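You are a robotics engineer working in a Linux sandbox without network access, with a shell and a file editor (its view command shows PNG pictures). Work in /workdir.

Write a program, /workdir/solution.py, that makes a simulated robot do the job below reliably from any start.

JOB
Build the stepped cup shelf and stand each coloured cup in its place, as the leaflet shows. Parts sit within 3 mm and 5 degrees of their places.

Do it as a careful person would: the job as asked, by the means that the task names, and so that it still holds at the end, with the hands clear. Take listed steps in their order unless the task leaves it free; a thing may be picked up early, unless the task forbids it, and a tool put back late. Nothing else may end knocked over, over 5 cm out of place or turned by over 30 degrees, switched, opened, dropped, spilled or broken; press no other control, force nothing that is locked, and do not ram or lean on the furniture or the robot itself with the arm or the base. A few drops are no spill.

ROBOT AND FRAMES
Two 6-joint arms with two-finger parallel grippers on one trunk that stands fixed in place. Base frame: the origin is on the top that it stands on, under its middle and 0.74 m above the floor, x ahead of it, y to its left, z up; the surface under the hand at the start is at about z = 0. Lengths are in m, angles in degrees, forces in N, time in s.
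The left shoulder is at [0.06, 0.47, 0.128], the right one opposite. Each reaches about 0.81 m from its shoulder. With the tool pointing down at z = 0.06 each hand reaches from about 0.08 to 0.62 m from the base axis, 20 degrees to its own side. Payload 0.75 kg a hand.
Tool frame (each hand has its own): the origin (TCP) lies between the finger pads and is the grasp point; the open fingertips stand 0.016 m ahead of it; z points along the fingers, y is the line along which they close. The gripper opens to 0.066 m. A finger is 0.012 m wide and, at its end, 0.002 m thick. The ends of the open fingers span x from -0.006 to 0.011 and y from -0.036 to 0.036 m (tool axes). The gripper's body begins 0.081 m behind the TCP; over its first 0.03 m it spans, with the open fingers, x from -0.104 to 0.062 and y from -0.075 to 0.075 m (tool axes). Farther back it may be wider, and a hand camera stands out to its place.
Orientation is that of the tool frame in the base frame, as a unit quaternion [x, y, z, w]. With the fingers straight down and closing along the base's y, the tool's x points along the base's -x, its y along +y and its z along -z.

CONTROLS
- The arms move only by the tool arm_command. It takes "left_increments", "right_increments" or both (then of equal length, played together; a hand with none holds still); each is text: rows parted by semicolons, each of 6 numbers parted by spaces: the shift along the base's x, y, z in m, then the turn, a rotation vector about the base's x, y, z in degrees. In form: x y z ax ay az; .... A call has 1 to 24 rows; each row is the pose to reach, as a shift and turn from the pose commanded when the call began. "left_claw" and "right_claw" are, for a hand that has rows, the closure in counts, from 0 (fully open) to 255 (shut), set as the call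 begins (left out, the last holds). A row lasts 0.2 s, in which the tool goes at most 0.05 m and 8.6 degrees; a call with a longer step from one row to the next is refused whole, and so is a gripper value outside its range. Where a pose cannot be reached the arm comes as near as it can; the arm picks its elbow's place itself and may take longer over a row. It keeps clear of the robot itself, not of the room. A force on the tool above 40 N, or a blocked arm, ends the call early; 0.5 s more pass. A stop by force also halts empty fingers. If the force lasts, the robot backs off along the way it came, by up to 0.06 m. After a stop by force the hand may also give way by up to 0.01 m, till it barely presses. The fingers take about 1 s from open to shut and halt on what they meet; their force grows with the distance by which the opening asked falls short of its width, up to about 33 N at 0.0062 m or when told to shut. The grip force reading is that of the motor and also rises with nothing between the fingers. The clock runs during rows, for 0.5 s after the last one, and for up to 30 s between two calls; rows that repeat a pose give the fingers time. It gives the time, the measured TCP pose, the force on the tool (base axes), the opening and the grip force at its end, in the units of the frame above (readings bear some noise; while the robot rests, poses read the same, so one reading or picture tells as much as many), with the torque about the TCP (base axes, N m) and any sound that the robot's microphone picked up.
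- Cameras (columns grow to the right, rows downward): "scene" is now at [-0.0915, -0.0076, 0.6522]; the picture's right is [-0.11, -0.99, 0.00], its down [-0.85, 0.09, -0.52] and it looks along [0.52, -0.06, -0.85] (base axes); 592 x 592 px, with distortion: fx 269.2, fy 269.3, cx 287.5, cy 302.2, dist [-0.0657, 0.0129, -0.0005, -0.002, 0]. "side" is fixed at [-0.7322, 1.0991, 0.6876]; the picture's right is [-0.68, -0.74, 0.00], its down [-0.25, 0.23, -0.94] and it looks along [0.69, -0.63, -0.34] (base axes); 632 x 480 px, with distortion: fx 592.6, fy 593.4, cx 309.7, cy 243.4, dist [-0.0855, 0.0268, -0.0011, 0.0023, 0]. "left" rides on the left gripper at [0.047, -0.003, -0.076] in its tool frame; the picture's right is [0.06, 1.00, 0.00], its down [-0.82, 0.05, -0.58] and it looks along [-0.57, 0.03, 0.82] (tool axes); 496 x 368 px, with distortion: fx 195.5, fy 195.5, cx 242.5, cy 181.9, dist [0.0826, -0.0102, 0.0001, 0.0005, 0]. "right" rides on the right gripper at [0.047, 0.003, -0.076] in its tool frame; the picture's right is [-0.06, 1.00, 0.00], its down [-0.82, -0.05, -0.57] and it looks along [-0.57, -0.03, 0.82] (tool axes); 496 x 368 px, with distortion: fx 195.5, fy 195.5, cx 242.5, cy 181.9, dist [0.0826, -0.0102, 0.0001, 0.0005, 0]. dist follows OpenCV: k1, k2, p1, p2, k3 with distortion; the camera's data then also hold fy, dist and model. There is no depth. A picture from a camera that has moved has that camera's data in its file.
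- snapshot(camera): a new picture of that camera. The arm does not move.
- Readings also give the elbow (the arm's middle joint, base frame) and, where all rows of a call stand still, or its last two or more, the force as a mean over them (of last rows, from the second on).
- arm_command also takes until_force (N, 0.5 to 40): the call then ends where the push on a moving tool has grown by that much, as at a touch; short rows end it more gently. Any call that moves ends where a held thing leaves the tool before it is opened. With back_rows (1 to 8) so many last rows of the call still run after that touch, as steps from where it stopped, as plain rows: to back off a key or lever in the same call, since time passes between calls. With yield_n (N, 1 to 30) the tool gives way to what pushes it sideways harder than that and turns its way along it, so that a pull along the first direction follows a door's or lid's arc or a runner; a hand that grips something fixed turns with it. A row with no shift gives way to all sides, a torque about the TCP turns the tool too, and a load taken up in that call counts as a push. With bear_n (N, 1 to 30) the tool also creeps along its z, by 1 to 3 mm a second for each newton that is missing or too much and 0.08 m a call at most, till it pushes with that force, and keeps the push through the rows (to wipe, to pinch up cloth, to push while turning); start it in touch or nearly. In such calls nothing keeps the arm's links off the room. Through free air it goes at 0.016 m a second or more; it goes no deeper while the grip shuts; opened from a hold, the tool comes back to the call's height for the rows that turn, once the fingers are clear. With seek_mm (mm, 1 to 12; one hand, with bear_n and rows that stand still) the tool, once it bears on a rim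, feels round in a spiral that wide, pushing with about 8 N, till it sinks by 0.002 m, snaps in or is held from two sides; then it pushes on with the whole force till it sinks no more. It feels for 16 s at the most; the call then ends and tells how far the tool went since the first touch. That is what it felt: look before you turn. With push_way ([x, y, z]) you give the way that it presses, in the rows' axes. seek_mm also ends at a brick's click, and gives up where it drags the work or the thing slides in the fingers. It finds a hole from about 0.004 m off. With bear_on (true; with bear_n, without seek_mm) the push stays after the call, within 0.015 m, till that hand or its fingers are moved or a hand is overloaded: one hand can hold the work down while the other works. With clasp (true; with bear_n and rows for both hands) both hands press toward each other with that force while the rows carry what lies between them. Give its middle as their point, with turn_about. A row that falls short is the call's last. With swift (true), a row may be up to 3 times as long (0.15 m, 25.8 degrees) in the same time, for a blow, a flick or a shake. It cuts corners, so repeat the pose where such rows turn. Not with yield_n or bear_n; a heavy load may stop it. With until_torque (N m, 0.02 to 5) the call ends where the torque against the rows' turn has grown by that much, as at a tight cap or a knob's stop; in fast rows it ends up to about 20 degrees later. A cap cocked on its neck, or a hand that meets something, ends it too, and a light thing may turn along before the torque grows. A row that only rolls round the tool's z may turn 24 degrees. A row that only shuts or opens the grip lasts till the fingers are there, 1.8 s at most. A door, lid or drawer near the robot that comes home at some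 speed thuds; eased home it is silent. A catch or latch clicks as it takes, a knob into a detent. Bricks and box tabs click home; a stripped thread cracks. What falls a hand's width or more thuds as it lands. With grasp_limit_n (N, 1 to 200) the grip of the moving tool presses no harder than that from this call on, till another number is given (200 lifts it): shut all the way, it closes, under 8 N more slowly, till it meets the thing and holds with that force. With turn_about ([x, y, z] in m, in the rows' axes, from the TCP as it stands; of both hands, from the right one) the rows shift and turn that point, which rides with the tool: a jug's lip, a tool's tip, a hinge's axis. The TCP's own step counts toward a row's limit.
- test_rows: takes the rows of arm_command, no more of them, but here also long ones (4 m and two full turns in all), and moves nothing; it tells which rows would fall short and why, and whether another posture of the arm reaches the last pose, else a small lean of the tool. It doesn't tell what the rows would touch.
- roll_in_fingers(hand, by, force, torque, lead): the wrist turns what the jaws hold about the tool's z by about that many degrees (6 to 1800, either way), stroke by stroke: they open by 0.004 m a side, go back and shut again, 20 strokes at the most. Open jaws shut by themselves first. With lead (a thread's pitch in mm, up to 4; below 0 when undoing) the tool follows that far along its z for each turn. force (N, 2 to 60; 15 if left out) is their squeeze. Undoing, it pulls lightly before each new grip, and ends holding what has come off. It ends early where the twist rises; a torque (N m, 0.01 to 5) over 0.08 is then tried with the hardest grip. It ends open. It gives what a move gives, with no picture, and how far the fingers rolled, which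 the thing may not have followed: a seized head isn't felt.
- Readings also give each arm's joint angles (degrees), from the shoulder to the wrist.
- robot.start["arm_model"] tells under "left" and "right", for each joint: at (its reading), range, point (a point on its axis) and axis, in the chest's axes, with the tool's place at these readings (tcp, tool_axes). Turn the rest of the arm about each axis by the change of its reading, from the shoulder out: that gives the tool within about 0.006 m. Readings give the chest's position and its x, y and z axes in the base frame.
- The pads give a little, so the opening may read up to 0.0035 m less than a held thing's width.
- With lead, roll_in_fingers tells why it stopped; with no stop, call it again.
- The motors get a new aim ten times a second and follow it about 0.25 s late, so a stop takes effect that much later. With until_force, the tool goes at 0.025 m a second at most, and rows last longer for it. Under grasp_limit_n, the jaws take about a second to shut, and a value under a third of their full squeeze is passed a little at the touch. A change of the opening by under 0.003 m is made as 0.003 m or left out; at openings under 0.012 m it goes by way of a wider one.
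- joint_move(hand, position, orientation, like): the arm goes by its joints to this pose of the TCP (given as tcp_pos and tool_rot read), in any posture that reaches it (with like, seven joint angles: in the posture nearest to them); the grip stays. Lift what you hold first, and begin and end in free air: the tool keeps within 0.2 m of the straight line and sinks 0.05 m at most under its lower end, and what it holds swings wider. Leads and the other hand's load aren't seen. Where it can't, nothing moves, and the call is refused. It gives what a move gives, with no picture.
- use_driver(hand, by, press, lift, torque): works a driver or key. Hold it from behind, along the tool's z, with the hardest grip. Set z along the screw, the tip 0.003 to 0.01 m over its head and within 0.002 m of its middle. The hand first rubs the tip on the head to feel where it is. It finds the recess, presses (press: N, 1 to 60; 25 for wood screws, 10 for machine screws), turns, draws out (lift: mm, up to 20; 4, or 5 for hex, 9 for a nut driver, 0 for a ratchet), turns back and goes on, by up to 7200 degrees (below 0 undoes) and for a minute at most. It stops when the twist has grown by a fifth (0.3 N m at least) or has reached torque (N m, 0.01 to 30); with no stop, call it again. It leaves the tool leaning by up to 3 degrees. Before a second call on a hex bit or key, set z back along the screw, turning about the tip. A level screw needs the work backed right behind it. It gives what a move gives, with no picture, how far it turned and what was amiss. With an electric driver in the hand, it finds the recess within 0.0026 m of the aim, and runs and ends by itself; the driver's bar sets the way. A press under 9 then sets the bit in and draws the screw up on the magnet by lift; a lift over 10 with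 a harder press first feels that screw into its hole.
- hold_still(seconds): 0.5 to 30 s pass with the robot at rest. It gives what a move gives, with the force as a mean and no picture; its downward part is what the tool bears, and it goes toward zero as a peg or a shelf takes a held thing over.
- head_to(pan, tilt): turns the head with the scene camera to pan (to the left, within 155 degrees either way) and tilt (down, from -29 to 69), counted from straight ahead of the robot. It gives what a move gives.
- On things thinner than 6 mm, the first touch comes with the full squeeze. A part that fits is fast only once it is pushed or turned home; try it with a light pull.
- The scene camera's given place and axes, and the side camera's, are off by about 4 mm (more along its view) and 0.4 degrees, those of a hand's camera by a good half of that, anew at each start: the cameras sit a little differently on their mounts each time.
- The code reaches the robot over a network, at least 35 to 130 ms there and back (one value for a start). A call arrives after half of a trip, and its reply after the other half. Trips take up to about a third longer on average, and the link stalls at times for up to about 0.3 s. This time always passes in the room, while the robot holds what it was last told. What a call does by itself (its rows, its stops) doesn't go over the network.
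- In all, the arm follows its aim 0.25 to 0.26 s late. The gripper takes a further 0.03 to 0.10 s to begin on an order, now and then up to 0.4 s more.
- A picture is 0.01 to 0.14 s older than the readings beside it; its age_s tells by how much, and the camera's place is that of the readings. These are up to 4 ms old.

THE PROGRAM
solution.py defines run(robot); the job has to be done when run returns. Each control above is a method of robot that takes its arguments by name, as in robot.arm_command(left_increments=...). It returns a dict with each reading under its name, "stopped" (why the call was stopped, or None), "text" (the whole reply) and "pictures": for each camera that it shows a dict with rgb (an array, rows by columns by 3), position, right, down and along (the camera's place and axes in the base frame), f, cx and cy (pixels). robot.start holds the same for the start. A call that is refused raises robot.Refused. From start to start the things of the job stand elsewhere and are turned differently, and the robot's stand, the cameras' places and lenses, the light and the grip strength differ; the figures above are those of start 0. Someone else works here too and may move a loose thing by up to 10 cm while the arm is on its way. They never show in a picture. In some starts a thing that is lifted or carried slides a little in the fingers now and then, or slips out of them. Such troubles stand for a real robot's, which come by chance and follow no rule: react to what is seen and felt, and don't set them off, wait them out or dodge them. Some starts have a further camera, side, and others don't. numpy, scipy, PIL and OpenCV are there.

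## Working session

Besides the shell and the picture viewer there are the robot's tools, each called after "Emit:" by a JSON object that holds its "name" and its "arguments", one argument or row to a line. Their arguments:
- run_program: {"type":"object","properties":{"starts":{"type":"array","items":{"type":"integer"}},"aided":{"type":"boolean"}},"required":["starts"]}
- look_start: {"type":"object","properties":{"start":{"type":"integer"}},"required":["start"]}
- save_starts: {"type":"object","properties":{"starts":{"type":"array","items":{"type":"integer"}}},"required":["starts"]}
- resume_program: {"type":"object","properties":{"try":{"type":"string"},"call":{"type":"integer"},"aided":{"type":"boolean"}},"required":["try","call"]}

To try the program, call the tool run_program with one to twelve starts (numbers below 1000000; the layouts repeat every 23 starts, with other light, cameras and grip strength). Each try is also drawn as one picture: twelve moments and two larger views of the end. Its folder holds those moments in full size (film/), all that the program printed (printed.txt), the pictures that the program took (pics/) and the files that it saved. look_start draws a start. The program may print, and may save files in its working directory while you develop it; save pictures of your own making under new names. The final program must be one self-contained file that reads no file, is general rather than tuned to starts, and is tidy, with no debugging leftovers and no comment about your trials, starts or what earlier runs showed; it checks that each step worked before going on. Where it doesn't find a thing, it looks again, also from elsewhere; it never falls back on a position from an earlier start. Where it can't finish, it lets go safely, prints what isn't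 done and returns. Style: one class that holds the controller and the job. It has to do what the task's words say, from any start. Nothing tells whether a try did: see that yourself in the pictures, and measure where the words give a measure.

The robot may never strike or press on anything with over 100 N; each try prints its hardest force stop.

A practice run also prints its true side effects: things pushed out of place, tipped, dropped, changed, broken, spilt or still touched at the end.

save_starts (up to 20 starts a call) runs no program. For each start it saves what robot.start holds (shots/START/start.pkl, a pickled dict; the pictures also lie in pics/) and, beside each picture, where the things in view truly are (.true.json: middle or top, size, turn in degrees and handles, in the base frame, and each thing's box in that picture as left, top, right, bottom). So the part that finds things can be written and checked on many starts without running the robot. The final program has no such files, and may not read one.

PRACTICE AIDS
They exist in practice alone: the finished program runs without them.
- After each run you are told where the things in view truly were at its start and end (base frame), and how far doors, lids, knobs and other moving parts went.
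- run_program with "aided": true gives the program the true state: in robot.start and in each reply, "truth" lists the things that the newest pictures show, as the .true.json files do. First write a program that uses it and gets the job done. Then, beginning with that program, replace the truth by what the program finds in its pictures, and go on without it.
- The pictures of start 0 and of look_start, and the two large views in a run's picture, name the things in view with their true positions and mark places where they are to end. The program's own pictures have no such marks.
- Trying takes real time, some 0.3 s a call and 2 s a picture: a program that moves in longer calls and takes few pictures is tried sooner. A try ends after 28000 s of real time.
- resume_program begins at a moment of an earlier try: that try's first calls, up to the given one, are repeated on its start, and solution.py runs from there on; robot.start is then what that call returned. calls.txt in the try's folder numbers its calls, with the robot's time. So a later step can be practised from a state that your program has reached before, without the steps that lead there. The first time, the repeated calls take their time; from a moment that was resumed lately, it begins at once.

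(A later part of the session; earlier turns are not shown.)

```bash
cd /workdir && ls && ls runs | tail -5 && grep -h HEAD runs/045*/log.txt | head -40; cat /tmp/o0.txt /tmp/o1.txt | wc -l; grep -hE "FAIL|LOOP|HIT|nosurvey|Error" /tmp/o?.txt; ps aux | grep t93 | head
```

```text
base.py
base2.py
cal7.pkl
core.py
core_042.py
core_old.py
crop.py
dev.py
e1.py
ed.py
final_035.py
final_042.py
fing.py
fit.py
geo.py
kin.py
leaf.py
leaf2.py
lg.sh
mk.py
mm.py
mont.py
mot.py
old_experiment.py
pics
rect1.py
rp.py
runs
shots
solution.py
src
src_014
src_015
src_017
src_019
src_025
src_027
src_028
src_031
src_034
src_042
start0
t1.py
t10.py
t11.py
t12.py
t13.py
t14.py
t15.py
t16.py
t17.py
t18.py
t19.py
t2.py
t20.py
t21.py
t22.py
t23.py
t24.py
t25.py
t26.py
t27.py
t28.py
t29.py
t3.py
t30.py
t31.py
t32.py
t33.py
t34.py
t35.py
t36.py
t37.py
t38.py
t39.py
t4.py
t40.py
t41.py
t42.py
t43.py
t44.py
t45.py
t46.py
t47.py
t48.py
t49.py
t5.py
t50.py
t51.py
t52.py
t53.py
t54.py
t55.py
t56.py
t57.py
t58.py
t59.py
t6.py
t60.py
t61.py
t62.py
t63.py
t64.py
t65.py
t7.py
t70.py
t71.py
t72.py
t73.py
t74.py
t75.py
t76.py
t77.py
t78.py
t79.py
t8.py
t80.py
t81.py
t82.py
t83.py
t84.py
t85.py
t86.py
t87.py
t88.py
t89.py
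t9.py
t90.py
t91.py
t92.py
t93.py
t94.py
things.npz
tr.py
v
045_start210
045_start214
045_start222
045_start231
045_start235
[292 598] HEAD True m0.39 n115 [ 0.5 -0.1  0.1  0.  -0.1  0.2]
[443 881] HEAD True m0.41 n192 [ 0.5 -0.  -0.   0.1 -0.1  0.1]
[549 1101] HEAD True m0.41 n346 [ 0.5 -0.  -0.2  0.  -0.4  0.1]
[386 578] HEAD True m0.38 n102 [-0.5  0.4 -0.2  0.  -0.   0. ]
[647 997] HEAD True m0.35 n191 [-0.2  0.5 -0.6  0.1 -0.   0.1]
[768 1249] HEAD True m0.36 n290 [-0.2  0.5 -0.7  0.1  0.2  0.1]
[359 689] HEAD True m0.41 n98 [-1.2  0.5 -0.1 -0.   0.   0.3]
[528 1050] HEAD True m0.39 n176 [-1.1  0.6 -0.1  0.   0.   0.3]
[628 1251] HEAD True m0.38 n247 [-1.2  0.4 -0.1  0.1  0.1  0.3]
[363 838] HEAD True m0.39 n109 [-0.8 -0.4 -0.3  0.  -0.  -0.5]
[514 1159] HEAD True m0.41 n190 [-0.8 -0.3 -0.6  0.  -0.1 -0.5]
[613 1356] HEAD True m0.42 n312 [-0.8 -0.3 -0.8 -0.  -0.2 -0.6]
[461 764] HEAD True m0.46 n93 [ 0.1 -0.4 -0.1  0.  -0.   0.3]
[652 1123] HEAD True m0.41 n161 [ 0.7 -0.6 -0.  -0.1  0.   0.4]
[801 1422] HEAD True m0.43 n250 [ 0.3 -0.4 -0.2 -0.1  0.1  0.3]
[458 494] HEAD True m0.46 n97 [ 1.2  1.   0.5  0.  -0.1  0.2]
[642 787] HEAD True m0.40 n193 [ 1.   0.8  0.6  0.1 -0.2  0. ]
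[760 1023] HEAD True m0.40 n343 [ 0.9  0.8  0.6  0.1 -0.5 -0. ]
101
032_start151 nosurvey the white part is nowhere to be seen
agent    16632  0.0  0.0   4320  2652 ?        S    21:01   0:00 grep t93
```

```bash
cd /workdir && wc -l src/*.py && cat src/a_head.py src/b_init.py
```

```text
  150 src/a_head.py
   17 src/b_init.py
  227 src/c_vision.py
  190 src/d_survey.py
  314 src/e_arm.py
  155 src/f_plan.py
  387 src/g_job.py
  190 src/z_dbg.py
    4 src/z_run.py
 1634 total
"""Builds the stepped cup shelf and stands the cups in their places.

Lengths are in mm and angles in degrees; a pose is a 4 x 4 matrix in the base frame.
"""
from contextlib import suppress
from itertools import chain, product, tee
from types import SimpleNamespace as Record

import cv2
import numpy as np
from numpy.linalg import inv, norm
from scipy.ndimage import map_coordinates
from scipy.spatial import ConvexHull, cKDTree
from scipy.spatial.transform import Rotation

# The leaflet: what goes where along the plinth, and on which tier, in order.
STEPS = (("upright", -132, 0), ("upright", -30, 0), ("upright", 132, 0), ("white", 51, 0), ("blue", -81, 0),
         ("long", 0, 1), ("upright", -110, 1), ("upright", 20, 1), ("upright", 110, 1),
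         ("green", 65, 1), ("yellow", -45, 1),
         ("medium", 0, 2), ("upright", -88, 2), ("upright", -8, 2), ("red", 65, 2),
         ("short", -48, 3), ("white", -48, 3))
TIER = 68
PLINTH_SLOTS = (-132, -30, 132)
BOARDS = {"long": (290, (-132, -110, -30, 20, 110, 132)), "medium": (246, (-110, -88, -8, 20, 110)),
          "short": (110, (-40, 40))}
# How far from its middle a board may be held without tipping in the fingers.
LEVERS = {"long": 85, "medium": 100, "short": 35}
# The cups, with the shares of red, green and blue in their colours.
CUPS = {"blue": (0.08, 0.26, 0.66), "red": (0.82, 0.09, 0.08), "green": (0.21, 0.53, 0.26),
        "yellow": (0.55, 0.41, 0.04), "white": (0.34, 0.35, 0.31)}
CUP_PROFILE = ((10.5, -15.5), (13.0, -9.5), (17.5, -1.5), (20.3, 8.5), (22, 14.7))
RIM = 3
PLAIN, DARK, COLOURED = range(3)

# The mix of the red, green and blue shares that tells a material from its surroundings,
# and by how much it exceeds the table's.
TINTS = {"wood": ((1, -2, 1), 0.13), "white": ((-1, -1, 2), 0.3), "blue": ((-1, -1, 2), 0.9),
         "green": ((-2, 2, 0), 0.55), "yellow": ((1, 1, -2), 0.35), "red": ((2, -2, 0), 0.9)}

# The arm: each joint's link and axis, its range with a margin, and the lag that friction causes.
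LINKS = (((0, 0, 0), 2), ((0, 0, 0), 1), ((59.55, 0, 300), 1), ((0, 0, 200), 2), ((0, 0, 100), 1), ((0, 0, 199.8), 2))
JOINT_RANGE = np.array([(-150, 150), (-90, 70), (36, 168), (-110, 110), (15, 122), (-172, 172)]).T
FRICTION = np.array([0.22, 0.65, 0.5, 0.2, 0.18, 0.3])
DWELL = 3
OPENING = 66
HOVER = 50
CUP_GRIP = 14
TIGHT = -0.15
SITE_X, SITE_Y = (160, 180, 200), 40
# Where the plinth is pinched, and how far its other end can be steered aside for each mm that it runs ahead.
PINCH, STEER = 143.25, 0.65
PARKING = (280, 480, 300)
# From where the table is searched: the head's pans, then the hands' places and leans.
PANS = (-8, 25, -40)
LOOKOUTS = ((280, 480, 0), (250, 250, 0), (70, 245, 0), (130, 130, 0), (370, 170, 10), (420, 420, 15))
# Distance, lean and roll of the hand for a look at the whole shelf, and where the fingers leave the view free.
VIEWPOINTS = ((330, 20, 0), (240, 10, 50), (210, 20, -40))
SIGHT = np.array([-0.26, 0, 0.97])
# Shifts and turns with which a part is offered to its joint, one after another.
OFFERS = ((0, 0, 0), (0, 0, 0), (1.5, 0, 0), (-1.5, 0, 0), (0, 1.5, 0), (0, -1.5, 0), (0, 0, 0.6), (0, 0, -0.6),
          (1.7, 1.7, 0), (-1.7, -1.7, 0), (1.7, -1.7, 0), (-1.7, 1.7, 0), (3, 0, 0), (-3, 0, 0), (0, 3, 0), (0, -3, 0))
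# How far the joints' readings and the hand's seat on the wrist may be off,
# and by how much that may change from one picture to the next.
ARM_DOUBT = (0.7, 0.6, 0.6, 2.5, 2.5, 2.5, 0.6, 0.6, 0.8, 0.25, 0.25, 0.1)
ARM_DRIFT = (0.015, 0.025, 0.025, 0.025, 0.025, 0.03, 0.15, 0.15, 0.15, 0.02, 0.02, 0.02)
# How much farther than that the shelf is looked for in a picture.
LEEWAY = (3, 3, 3, 1, 1, 1)

# One finger, from the plane of its pad outward: what it may hide, and the outline of its tip.
FINGER_SHADE = (((-8, -1, 19), (8, -1, 19), (8, 4, 19), (-8, 4, 19), (22, -1, -45), (22, 42, -45),
                 (-20, -1, -45), (-20, 42, -45), (-20, 2, -75), (-20, 40, -75)),
                ((30, 3, -52), (30, 30, -52), (26, 3, -43), (26, 30, -43), (30, 3, -62), (30, 30, -62),
                 (0, 3, -78), (0, 32, -78), (0, 3, -43), (0, 30, -43)))
FINGER_BODY = ((-3, 9, 2, 16), (-7, 12, 11, 1), (-13, 16, 23, -20), (-20, 22, 38, -45), (-20, 30, 42, -65))
FINGER_TIP = ((9, 22.5, -5), (8.4, 0, 16), (-2.2, 0, 16), (-9, 1.85, -5))

# The map of the table.
CELL = 3
MAP_X, MAP_Y = np.meshgrid(np.arange(-90, 750, CELL), np.arange(-840, 660, CELL), indexing="ij")


def pose(x=0, y=0, z=0, rx=0, ry=0, rz=0):
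    """The pose with this shift and this rotation vector."""
    matrix = np.eye(4)
    matrix[:3, :3] = cv2.Rodrigues(np.radians([rx, ry, rz]))[0]
    matrix[:3, 3] = x, y, z
    return matrix


def numbers(matrix):
    """The shift and the rotation vector of a pose."""
    return np.r_[matrix[:3, 3], Rotation.from_matrix(matrix[:3, :3]).as_rotvec(degrees=True)]


def moved(matrix, points):
    return np.asarray(points) @ matrix[:3, :3].T + matrix[:3, 3]


def heading(matrix):
    return np.degrees(np.arctan2(matrix[1, 0], matrix[0, 0]))


def upright_at(matrix, z):
    """The pose without its tilt, at this height."""
    return pose(*matrix[:2, 3], z, rz=heading(matrix))


def between(start, end, shift, turn):
    """Poses along the straight way from one pose to another, no more than this shift and turn apart."""
    way, spin = (end - start)[:3, 3], numbers(inv(start) @ end)[3:]
    count = 1 + int(max(norm(way) / shift, norm(spin) / turn))
    return [pose(*way * share) @ start @ pose(0, 0, 0, *spin * share) for share in np.arange(1, count + 1) / count]


def cells(points):
    """The column and row of the table's map in which points lie."""
    return (points[..., 1::-1] - (MAP_Y[0, 0], MAP_X[0, 0])) / CELL


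def grid(*ranges):
    return np.array(list(product(*ranges)), float)


def rectangle(length, width, z):
    return grid((-length / 2, length / 2), (-width / 2, width / 2), (z,))[[0, 2, 3, 1]]


def ring(radius, z, count=12):
    angle = np.linspace(0, 2 * np.pi, count, endpoint=False)
    return np.c_[radius * np.cos(angle), radius * np.sin(angle), np.full(count, z)]


def drum(radius, height):
    return np.vstack([ring(radius, 0), ring(radius, height)])


def solid(points):
    """The planes that bound the convex hull of the points."""
    return np.unique(ConvexHull(points).equations.round(5), axis=0)


# Points on the gripper's body, in the tool's frame, and on the forearm.
GRIPPER_BODY = np.vstack([grid(np.linspace(-45, 62, 8), np.linspace(-75, 75, 7), (-81,)),
                          grid(np.linspace(-104, 62, 7), (-45, -15, 15, 45), (-85, -111)),
                          grid((64,), (-21, 21), (-64,)), grid((77,), (-21, 21), (-83,)),
                          grid((-104, -45, 10, 70), (-55, 0, 55), (-150,)), ring(45, -200, 8)])
FOREARM = np.vstack([ring(38, z, 8) for z in (100, 50, 0, -60, -120)])


class ShelfBuilder:
    """Looks, plans and moves the two arms till the shelf stands."""

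    def __init__(self, robot):
        self.robot = robot
        self.mishaps = (RuntimeError, ValueError, IndexError, cv2.error, robot.Refused)
        self.shapes = self.make_shapes()
        self.arms = [self.make_arm("left", 1), self.make_arm("right", -1)]
        self.plinth = self.make_part("plinth", "built", pose(z=12))
        self.parts = [self.make_part(kind, "fixed", pose(x, y))
                      for kind, x, y in (("post", 0, 0), ("foot", 60, 470), ("foot", 60, -470))]
        self.walls = np.zeros((0, 3))
        self.shelf_lost = self.shelf_sure = False
        self.permits = {}
        self.table = self.bare = self.clutter = self.site = self.rack = self.trouble = None
        # The uncertainty of both arms' offsets and of the shelf's shift and turn.
        self.covariance = np.diag(np.r_[ARM_DOUBT, ARM_DOUBT, 8, 8, 1.5] ** 2)
```

```bash
cd /workdir && cat src/c_vision.py src/d_survey.py
```

```text
    # ------------------------------------------------------------------ shapes

    @staticmethod
    def make_part(kind, state, place):
        """A thing on the table; its state is fixed, racked, loose, held or built."""
        return Record(kind=kind, state=state, pose=place, step=None, origin=None, failures=[], seatings=0)

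    @staticmethod
    def shape(material, solids, lines=(), rings=()):
        """A model: convex solids, and points on its edges.

        A line is (start, end, what lies to its left); a ring is (pose, radius, what lies inside, slope
        of the wall), where a ring with a slope counts only where the wall turns out of sight.
        """
        rows = []
        for start, end, mark in lines:
            span = np.subtract(end, start)
            for share in np.linspace(1.5 / norm(span), 1 - 1.5 / norm(span), int(norm(span)) - 2):
                rows.append([*(start + share * span), *(span / norm(span)), 0, 0, 0, mark])
        for frame, radius, mark, slope in rings:
            for out in ring(1, 0, 96):
                wall = np.zeros(3) if slope is None else (out - [0, 0, slope]) / np.hypot(1, slope)
                rows.append([*moved(frame, radius * out), *frame[:3, :3] @ [-out[1], out[0], 0], *wall, mark])
        rows = np.reshape(rows, (-1, 10))
        corners = np.vstack([*solids, rows[:, :3]])
        return Record(material=material, pieces=solids, solids=[solid(piece) for piece in solids],
                      points=rows[:, :3], tangents=rows[:, 3:6], walls=rows[:, 6:9], marks=rows[:, 9],
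                      radius=norm(corners, axis=1).max(), height=np.ptp(corners[:, 2]))

    def wooden(self, blocks, slots=(), rings=()):
        """A model of convex blocks, each a stack of rectangles (length, width, z), with slots (x, z of the face)."""
        solids = [np.vstack([rectangle(*level) for level in block]) for block in blocks]
        loops = [(loop, PLAIN) for corners in solids for loop in corners.reshape(-1, 4, 3)]
        loops += [(rectangle(9, 31, z)[::np.sign(z)] + (x, 0, 0), DARK) for x, z in slots]
        lines = [(loop[i - 1], loop[i], mark) for loop, mark in loops for i in range(4)]
        lines += [(start, end, PLAIN) for corners in solids for start, end in zip(corners, corners[4:])]
        return self.shape("wood", solids, lines, rings)

    def make_shapes(self):
        """The models of all things; wooden parts are as large as their eased edges make them look."""
        shapes = {kind: self.wooden([[(length, 57.7, z) for z in (-6, 6)]], list(product(slots, (-6, 6))))
                  for kind, (length, slots) in BOARDS.items()}
        shapes["plinth"] = self.wooden([[(310, 104, -12), (310, 104, -2)], [(300, 94, -2), (300, 94, 12)]],
                                       [(x, 12) for x in PLINTH_SLOTS])
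        tenons = [[(8.6, 30, 28 * end), (8.6, 30, 36.2 * end), (4.8, 26.2, 39 * end)] for end in (1, -1)]
        shapes["upright"] = self.wooden([[(11.4, 57.6, -28), (11.4, 57.6, 28)], *tenons],
                                        rings=[(pose(x, ry=90), 16, PLAIN, None) for x in (-5.7, 5.7)])
        radii, heights = np.array(CUP_PROFILE).T
        levels = np.linspace(heights[0], heights[-1], 17)
        wall = np.interp(levels, heights, radii)
        rings = [(pose(z=z), radius, PLAIN, slope) for z, radius, slope in zip(levels, wall, np.gradient(wall, levels))]
        rings += [(pose(z=heights[-1]), radii[-1], COLOURED, None), (pose(z=heights[-1]), radii[-1] - RIM, DARK, None)]
        bowl = np.vstack([ring(radius, z, 24) for radius, z in CUP_PROFILE])
        shapes.update({colour: self.shape(colour, [bowl], rings=rings) for colour in CUPS})
        tips = [(np.add(FINGER_TIP, (0, OPENING / 2, 0)) * (1, side, 1))[::side] for side in (1, -1)]
        shapes["fingers"] = self.shape(None, [], [(tip[i], tip[i + 1], DARK) for tip in tips for i in range(3)])
        sheet = np.array([(0, -210, 0), (0, 210, 0), (145, 210, 262), (145, -210, 262)])
        shapes["leaflet"] = self.shape("white", [np.vstack([sheet, grid((160,), (-210, 210), (0, 262))])],
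                                       [(sheet[i - 1], sheet[i], PLAIN) for i in range(4)])
        shapes["rack"] = self.shape(None, [grid((-102, 102), (-87, 87), (-8, 8))])
        shapes["post"] = self.shape(None, [np.vstack([drum(53, 42), ring(44, 58)]),
                                           np.vstack([drum(36, 70), ring(30, 450) - (105, 0, 0)])])
        shapes["foot"] = self.shape(None, [drum(108, 20), drum(70, 90), drum(48, 150)])
        return shapes

    # ------------------------------------------------------------------ pictures

    @staticmethod
    def make_view(picture):
        image = cv2.GaussianBlur(picture["rgb"].astype(np.float32), (0, 0), 0.7)
        eye = pose(*np.multiply(picture["position"], 1000))
        eye[:3, :3] = Rotation.from_matrix(np.c_[picture["right"], picture["down"], picture["along"]]).as_matrix()
        lens = [[picture["f"], 0, picture["cx"]], [0, picture.get("fy", picture["f"]), picture["cy"]], [0, 0, 1]]
        return Record(image=image, eye=eye, lens=np.array(lens), dist=np.array(picture.get("dist", [0] * 5), float),
                      slopes=[cv2.Sobel(image, -1, dx, 1 - dx, scale=0.125) for dx in (1, 0)],
                      free=np.pad(np.ones(np.subtract(image.shape[:2], 6), np.uint8), 3))

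    @staticmethod
    def project(view, points):
        seen = moved(inv(view.eye), points)
        x, y = (seen[:, :2] / np.maximum(seen[:, 2:], 1e-3)).T
        r2 = np.minimum(x * x + y * y, 3)
        k1, k2, p1, p2, k3 = view.dist
        gain = 1 + r2 * (k1 + r2 * (k2 + r2 * k3))
        bent = np.c_[x * gain + 2 * p1 * x * y + p2 * (r2 + 2 * x * x),
                     y * gain + 2 * p2 * x * y + p1 * (r2 + 2 * y * y)]
        return np.clip(bent @ view.lens[:2, :2] + view.lens[:2, 2], -1e4, 1e4)

    @staticmethod
    def rays(view, pixels):
        flat = cv2.undistortPoints(pixels.reshape(-1, 1, 2), view.lens, view.dist)[:, 0]
        return np.c_[flat, np.ones(len(flat))] @ view.eye[:3, :3].T

    @staticmethod
    def sample(image, pixels):
        return cv2.remap(image, pixels.astype(np.float32), None, cv2.INTER_LINEAR)

    def cover(self, view, mask, points):
        """Clears the mask where the convex hull of the points shows."""
        seen = moved(inv(view.eye), points)
        ahead, behind = seen[seen[:, 2] > 1], seen[seen[:, 2] <= 1, None]
        if not len(ahead):
            return
        cuts = behind + (ahead - behind) * (1 - behind[..., 2:]) / (ahead - behind)[..., 2:]
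        seen = np.vstack([ahead, *cuts])
        area, corners = cv2.intersectConvexConvex(cv2.convexHull(np.float32(seen[:, :2] / seen[:, 2:])),
                                                  np.float32(rectangle(3.2, 3.2, 0)[:, :2]))
        if area > 0:
            corners = np.c_[corners[:, 0], np.ones(len(corners))]
            border = moved(view.eye, np.vstack(np.linspace(corners, np.roll(corners, -1, 0), 10, axis=1)))
            cv2.fillPoly(mask, [self.project(view, border).round().astype(np.int32)], 0)

    def first_hit(self, origin, rays, parts, places, shrink=0.0):
        """How far each ray goes till it meets a part, and that part's index (-1 for none)."""
        reach, index = np.full(len(rays), np.inf), np.full(len(rays), -1)
        units = rays / norm(rays, axis=1)[:, None]
        for i, (part, place) in enumerate(zip(parts, places)):
            shape, offset = self.shapes[part.kind], place[:3, 3] - origin
            near = np.flatnonzero(offset @ offset - (units @ offset) ** 2 < (shape.radius + 2) ** 2)
            for planes in shape.solids:
                normals = planes[:, :3] @ place[:3, :3].T
                rate = rays[near] @ normals.T + 1e-12
                cross = (normals @ offset - planes[:, 3] - shrink) / rate
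                enter = np.where(rate < 0, cross, 0).max(1)
                hit = (enter < np.where(rate > 0, cross, np.inf).min(1)) & (enter < reach[near])
                reach[near[hit]], index[near[hit]] = enter[hit], i
        return reach, index

    def outline(self, view, parts, places, others):
        """The points of the parts' edges that ought to show, about four pixels apart."""
        origin, rows = view.eye[:3, 3], []
        for i, (part, place) in enumerate(zip(parts, places)):
            shape = self.shapes[part.kind]
            points = moved(place, shape.points)
            pixels, sight = self.project(view, points), points - origin
            # A glazed wall that faces downward mirrors the table and shows no edge.
            walls = shape.walls @ place[:3, :3].T
            shown = (np.abs((walls * sight).sum(1)) < 0.07 * norm(sight, axis=1)) & (walls[:, 2] > -0.1)
            k = np.flatnonzero(shown & (self.sample(view.free, pixels[None])[0] > 0) & (sight @ view.eye[:3, 2] > 20))
            along = self.project(view, points[k] + shape.tangents[k] @ place[:3, :3].T) - pixels[k]
            step = norm(along, axis=1) + 1e-9
            keep = np.diff(np.r_[0, np.cumsum(step)] // 4) > 0
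            rows.append(np.c_[points[k], pixels[k], along[:, ::-1] * (1, -1) / step[:, None],
                              np.full(len(k), i), shape.marks[k]][keep])
        parts, places, rows = [*parts, *others], [*places, *(part.pose for part in others)], np.vstack(rows)
        rows = rows[self.first_hit(origin, rows[:, :3] - origin, parts, places, 0.3)[0] > 1]
        if len(rows) < 8:
            return None
        edge = Record(points=rows[:, :3], pixels=rows[:, 3:5], normals=rows[:, 5:7], part=rows[:, 7].astype(int),
                      dark=rows[:, 8] == DARK, weight=np.ones(len(rows)))
        materials = np.array([str(self.shapes[part.kind].material) for part in parts] + [""])
        sides = [materials[self.first_hit(origin, self.rays(view, edge.pixels + side * edge.normals), parts, places)[1]]
                 == materials[edge.part] for side in (0.7, -0.7)]
        tints = np.array([TINTS[name][0] if name in TINTS else (0, 0, 0) for name in materials])
        edge.tint = tints[edge.part] * np.where(rows[:, 8] == COLOURED, 1, sides[0].astype(int) - sides[1])[:, None]
        # Edges that lie side by side blur into one and count for less.
        i, j = cKDTree(edge.pixels).query_pairs(3.6, output_type="ndarray").T
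        apart = np.abs(((edge.pixels[i] - edge.pixels[j]) * edge.normals[i]).sum(1))
        crowded = (np.abs((edge.normals[i] * edge.normals[j]).sum(1)) > 0.9) & (apart > 0.5) & (apart < 2.8)
        edge.weight[i[crowded]] = edge.weight[j[crowded]] = 0.3
        return edge

    def edge_candidates(self, view, edge, reach):
        """For each outline point the five likeliest edges along its normal: offsets and strengths."""
        offsets = np.arange(-reach - 2.0, reach + 3)
        normal = edge.normals[:, None]
        pixels = edge.pixels[:, None] + offsets[:, None] * normal
        colour, dx, dy = (sum(self.sample(layer, pixels + k * normal[..., ::-1] * (1, -1)) for k in (-1.2, 0, 1.2)) / 3
                          for layer in (view.image, *view.slopes))
        across = norm(dx * normal[..., :1] + dy * normal[..., 1:], axis=2)
        along = norm(dx * normal[..., 1:] - dy * normal[..., :1], axis=2)[:, 2:-2]
        before, peak, after = across[:, 1:-3], across[:, 2:-2], across[:, 3:-1]
        strength = np.maximum(peak - along - 0.8, 0) / (colour[:, 2:-2].mean(2) + 25)
        strength /= strength + 0.05
        tint = (colour * edge.tint[:, None]).sum(2) / (colour.sum(2) + 30)
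        light = np.log(colour[..., 0] + 10)
        by_tint = np.clip(0.3 + (tint[:, 4:] - tint[:, :-4]) / 0.08, 0.1, 1)
        by_shade = np.clip(0.4 - (light[:, 4:] - light[:, :-4]) / 0.2, 0.15, 1)
        strength *= np.where(edge.tint.any(1)[:, None], by_tint, np.where(edge.dark[:, None], by_shade, 0.8))
        strength *= (peak >= before) & (peak > after) & (self.sample(view.free, pixels[:, 2:-2]) > 0)
        found = offsets[2:-2] + 0.5 * (before - after) / np.minimum(before - 2 * peak + after, -1e-6)
        best = np.argsort(-strength, axis=1)[:, :5]
        return np.take_along_axis(found, best, 1), np.take_along_axis(strength, best, 1) * edge.weight[:, None]

    def fit(self, view, parts, frame, root, ignored=()):
        """Moves the parts' models, as one body, onto the picture's edges.

        They move by a shift and a turn in the frame, which is the root times six independent unknowns of unit spread.
        """
        def places(state):
            return [frame @ pose(*root @ state) @ inv(frame) @ part.pose for part in parts]

        state, random = np.zeros(6), np.random.default_rng(0)
        # The points of one edge err alike, so in the end each is trusted only a little.
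        for stage, (widest, trust) in enumerate(((30, 1), (6, 0.4), (3, 0.15))):
            edge = self.outline(view, parts, places(state), self.without(*parts, *ignored))
            if edge is None:
                return Record(match=0, score=0, count=0, edge=None)
            pull = np.stack([((self.project(view, edge.points + 0.1 * axis) - edge.pixels) * edge.normals).sum(1) * 10
                             for axis in np.eye(3)], 1)
            twist = np.radians(np.cross(edge.points - frame[:3, 3], pull))
            slope = np.c_[pull @ frame[:3, :3], twist @ frame[:3, :3]] @ root
            reach = int(np.clip(2.5 * np.percentile(norm(slope, axis=1), 80), 3, widest))
            found, strength = self.edge_candidates(view, edge, reach)
            tries = np.tile(state, (1 if stage else 20 + 3 * reach, 1))
            tries[1:] += random.normal(size=tries[1:].shape) * random.uniform(0.3, 1.5, (len(tries) - 1, 1))
            for width in np.geomspace(max(reach / 3.5, 1), 0.7, 6 if stage else 10):
                votes = strength * np.exp(-0.5 * ((found - ((tries - state) @ slope.T)[..., None]) / width) ** 2)
                aim, weight = (votes * found).sum(2) / (votes.sum(2) + 1e-9), trust * votes.max(2) / width ** 2
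                certainty = slope.T * weight[:, None] @ slope + np.eye(6)
                tries = np.linalg.solve(certainty, ((weight * (aim + slope @ state)) @ slope)[..., None])[..., 0]
            votes = (strength * np.exp(-0.5 * (found - ((tries - state) @ slope.T)[..., None]) ** 2)).max(2)
            scores = votes.sum(1) - 0.5 * (tries ** 2).sum(1)
            best = scores.argmax()
            state = tries[best]
        # A model that has slid along its long edges still matches those: the worst direction counts.
        edge.votes, telling = votes[best], (pull / norm(pull, axis=1)[:, None] @ ring(1, 0, 16).T) ** 2
        return Record(edge=edge, state=state, certainty=certainty[best], places=places(state),
                      score=scores[best], count=edge.weight.sum(),
                      match=((edge.votes @ telling + 0.3) / (edge.weight @ telling + 1)).min())

    def refit(self, view, parts, doubt, ignored=(), frame=None):
        """Fits parts whose pose is known but for these six standard deviations."""
        if frame is None:
            frame = pose(*np.mean([part.pose[:3, 3] for part in parts], 0))
        return self.fit(view, parts, frame, np.diag(doubt), ignored)

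    # ------------------------------------------------------------------ finding things

    def without(self, *parts):
        return [other for other in self.parts if all(other is not part for part in parts)]

    def those(self, *states):
        return [part for part in self.parts if part.state in states]

    def on_map(self, view, layer, level):
        """A layer of the picture as seen from above, for things at this height."""
        points = np.c_[MAP_X.ravel(), MAP_Y.ravel(), np.full(MAP_X.size, level)]
        return self.sample(layer, self.project(view, points).reshape(*MAP_X.shape, 2))

    def unexplained(self, view, parts):
        """The pixels in which none of these parts shows."""
        mask = view.free.copy()
        for part in parts:
            for piece in self.shapes[part.kind].pieces:
                self.cover(view, mask, moved(part.pose, piece))
        return mask

    def tint(self, view, material):
        """How much each pixel differs from the table toward the material, from 0 to 1."""
        shown = self.on_map(view, view.free, 0) > 0
        middle = shown & (np.hypot(MAP_X - 250, MAP_Y / 2) < 260)
        table = np.median(self.on_map(view, view.image, 0)[middle if middle.sum() > 5000 else shown], 0)
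        (mix, excess), light = TINTS[material], view.image.sum(2)
        tint = np.clip((view.image @ np.float32(mix) / (light + 30) - table @ mix / (table.sum() + 30)) / excess, 0, 1)
        return tint * np.clip(4 * light / table.sum() - 1.4, 0, 1) if material == "white" else tint

    def search(self, view, group, turns, known):
        """The likeliest shifts and turns on the table for a group of parts, given as it would rest at the origin."""
        level, eye = group[0].pose[2, 3], view.eye[:3, 3]
        like = np.where(self.unexplained(view, known), self.tint(view, self.shapes[group[0].kind].material), 0.25)
        evidence = np.float32(self.on_map(view, like - 0.25, level) - 0.25) * self.table
        size = max(self.shapes[part.kind].radius + norm(part.pose[:2, 3]) for part in group)
        half = int(size / CELL) + 10

        def template(near, turn):
            inside = np.zeros((2 * half + 1,) * 2, np.float32)
            for part in group:
                for piece in self.shapes[part.kind].pieces:
                    sight = moved(pose(*near, rz=turn) @ part.pose, piece) - eye
                    flat = (eye[:2] + sight[:, :2] * (level - eye[2]) / sight[:, 2:] - near) / CELL + half
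                    cv2.fillConvexPoly(inside, cv2.convexHull(flat[:, ::-1].round().astype(np.int32)), 1)
            around = cv2.dilate(inside, np.ones((7, 7))) - inside
            return inside / inside.sum() - 0.7 * around / around.sum()

        def best_turns(near):
            """For every cell the best score and its turn, with the parts seen as they would be at this spot."""
            scores = np.array([cv2.filter2D(evidence, -1, template(near, turn), borderType=cv2.BORDER_CONSTANT)
                               for turn in turns])
            return (scores.max(0) + 0.15) * self.table, np.take(turns, scores.argmax(0))

        rough, found = best_turns(eye[:2] + (0.6 * eye[2], 0))[0], []
        while len(found) < 4 and rough.max() > max([0.1] + [0.6 * score for score, _ in found]):
            near = MAP_X.flat[rough.argmax()], MAP_Y.flat[rough.argmax()]
            nearby = np.hypot(MAP_X - near[0], MAP_Y - near[1]) < max(35, 0.7 * size)
            rough[nearby] = 0
            scores, turned = best_turns(near)
            cell = (scores * nearby).argmax()
            found.append((scores.flat[cell], pose(MAP_X.flat[cell], MAP_Y.flat[cell], rz=turned.flat[cell])))
        return found

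    def colour(self, view, place):
        """The colour of the cup that stands at this pose."""
        pixels = self.project(view, moved(place, np.vstack([ring(6, 14), ring(12, 14)])))[None]
        shown = self.sample(view.image, pixels)[self.sample(view.free, pixels) > 0]
        shares = np.median(shown, 0) if len(shown) else np.ones(3)
        return min(CUPS, key=lambda name: norm(shares / (shares.sum() + 1e-6) - CUPS[name]))

    def measure(self, view, part, doubt, ignored=()):
        """Fits a part; a cup has to have its colour, and what has unlike ends is tried both ways round."""
        def slots(result):
            edge = result.edge
            return edge.votes[edge.dark].sum() - 0.3 * edge.weight[edge.dark].sum() if edge else 0

        turns = (0, 180) if part.kind in ("plinth", "long", "medium") else (0,)
        results = [self.refit(view, [Record(kind=part.kind, pose=part.pose @ pose(rz=turn))], doubt, [part, *ignored])
                   for turn in turns]
        result = max(results, key=lambda result: result.score + 2 * slots(result))
        if part.kind in CUPS and result.match and self.colour(view, result.places[0]) != part.kind:
            result.match = 0
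        return result

    def locate(self, view, group, rests):
        """The matches on the table for a group of parts that would rest at the origin in these poses."""
        def models(place):
            return [Record(kind=part.kind, pose=place @ rest) for part, rest in zip(group, rests)]

        kind = group[0].kind
        turns = range(-30, 31, 4) if kind == "leaflet" else range(0, 180 if len(group) in (1, 8) else 360, 4)
        turns = (0,) if kind in CUPS else turns
        doubt = ((5, 5, 6, 4, 4, 3) if kind in BOARDS else (15, 15, 6, 0.4, 2, 6) if kind == "leaflet"
                 else (5, 5, 3, 0.4, 0.4, 3))
        known = self.without(*group)
        for score, place in self.search(view, models(pose()), turns, known):
            result = (self.refit(view, models(place), doubt, group) if group[1:]
                      else self.measure(view, models(place)[0], doubt, group))
            if result.match > 0.2 and all(norm((other.pose - result.places[0])[:3, 3]) > 25 for other in known):
                yield Record(merit=score + result.match, places=result.places)

    def find(self, group, rests, views):
        """Looks through pictures till one shows the group of parts clearly; failing that, a fair match will do."""
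        best = Record(merit=0.6, places=None)
        for view in views:
            best = max([best, *self.locate(view, group, rests)], key=lambda match: match.merit)
            # One board looks much like the end of another.
            if best.merit > (1.1 if group[0].kind in BOARDS else 0.8):
                break
        if best.places is None:
            raise RuntimeError(f"the {group[0].kind} part is nowhere to be seen")
        for part, place in zip(group, best.places):
            part.pose = place
        self.parts = self.without(*group) + group

    def find_table(self, view):
        """Finds the table's far and right edges, beyond which walls may stand."""
        red, green, blue = np.moveaxis(self.on_map(view, view.image / (view.image.sum(2)[..., None] + 30), 0), 2, 0)
        bare = np.uint8((green - blue > 0.085) & (red + blue < 2 * green - 0.04))
        _, labels, stats, _ = cv2.connectedComponentsWithStats(cv2.morphologyEx(bare, cv2.MORPH_OPEN, np.ones((9, 9))))
        top = labels == 1 + stats[1:, cv2.CC_STAT_AREA].argmax()
        sides = ConvexHull(np.c_[MAP_X[top], MAP_Y[top]]).equations
        self.walls = sides[sides[:, 0] - sides[:, 1] > 0.5]
        self.table = (np.stack([MAP_X, MAP_Y], 2) @ self.walls[:, :2].T + self.walls[:, 2]).max(2) < 0

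    def find_clutter(self, view):
        """Maps what else lies on the table, and where it is known to be bare."""
        light = np.log(self.on_map(view, view.image.sum(2), 0) + 30)
        marks = np.abs(light - cv2.GaussianBlur(light, (0, 0), 2)) > 0.075

        def shown(parts):
            return cv2.erode(self.on_map(view, self.unexplained(view, parts), 0), np.ones((9, 9))) > 0

        # Lone specks are the grain of the wood or of the picture.
        marks &= shown(self.parts)
        self.clutter = marks & (cv2.blur(np.float32(marks), (15, 15)) > 0.04)
        # A board may lie on battens, which then stick out from under it.
        _, heaps = cv2.connectedComponents(np.uint8(~shown([part for part in self.parts if part.kind in BOARDS])))
        propped = np.isin(heaps, heaps[cv2.dilate(np.uint8(self.clutter), np.ones((5, 5))) > 0]) & (heaps > 0)
        self.bare = self.table & ~self.clutter & ~propped & shown(self.those("fixed", "racked"))

    def head_view(self):
        return self.mask_arms(self.make_view(self.robot.snapshot(camera="scene")["pictures"]["scene"]))

    def mask_arms(self, view):
        for arm in self.arms:
            joints = [frame[:3, 3] for frame in self.frames(arm, arm.joints)]
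            for start, end in zip(joints[1:], joints[2:]):
                self.cover(view, view.free, np.vstack([point + grid(*[(-30, 30)] * 3) for point in (start, end)]))
            self.cover(view, view.free, moved(self.tool(arm), GRIPPER_BODY))
        return view

    def head_sees_shelf(self):
        """Whether the head's picture shows the shelf where it is thought to be."""
        result = self.refit(self.head_view(), self.those("built"), (6, 6, 3, 0.4, 0.4, 1.5))
        return result.match > 0.25 and norm(result.state) < 4

    def overviews(self):
        """Pictures of the table: from the head, then from the hands at several places."""
        for pan in PANS:
            self.robot.head_to(pan=pan, tilt=55)
            for arm in self.arms:
                self.park(arm)
            yield self.head_view()
        for arm, (x, aside, lean) in product(self.arms, LOOKOUTS):
            y = aside * np.sign(arm.shoulder[1, 3])
            outward = np.degrees(np.arctan2(y - arm.shoulder[1, 3], x - arm.shoulder[0, 3]))
            self.travel(arm, pose(x, y, 310, rz=outward) @ pose(ry=180 - lean))
            yield self.look(arm)

    def survey(self):
        """Finds the leaflet and all parts, the largest first."""
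        def group(kind, state, places):
            return [self.make_part(kind, state, pose(*place)) for place in places]

        wanted = [group("leaflet", "fixed", [(0, 0, 0)]), [self.plinth], group("long", "loose", [(0, 0, 12)]),
                  group("upright", "racked", grid((-75, -25, 25, 75), (-44, 44), (44,))),
                  *(group(kind, "loose", [(0, 0, 12)]) for kind in ("medium", "short")),
                  *(group(kind, "loose", [(0, 0, 15.5)]) for kind in (*CUPS, "white"))]
        views = tee(self.overviews(), len(wanted) + 1)
        first = next(views[-1])
        self.find_table(first)
        for parts, pictures in zip(wanted, views):
            self.find(parts, [part.pose for part in parts], pictures)
        self.rack = self.make_part("rack", "fixed", self.those("racked")[0].pose @ pose(75, 44, -36))
        self.parts.append(self.rack)
        self.find_clutter(first)
        self.plinth.pose = upright_at(self.plinth.pose, 12)
```

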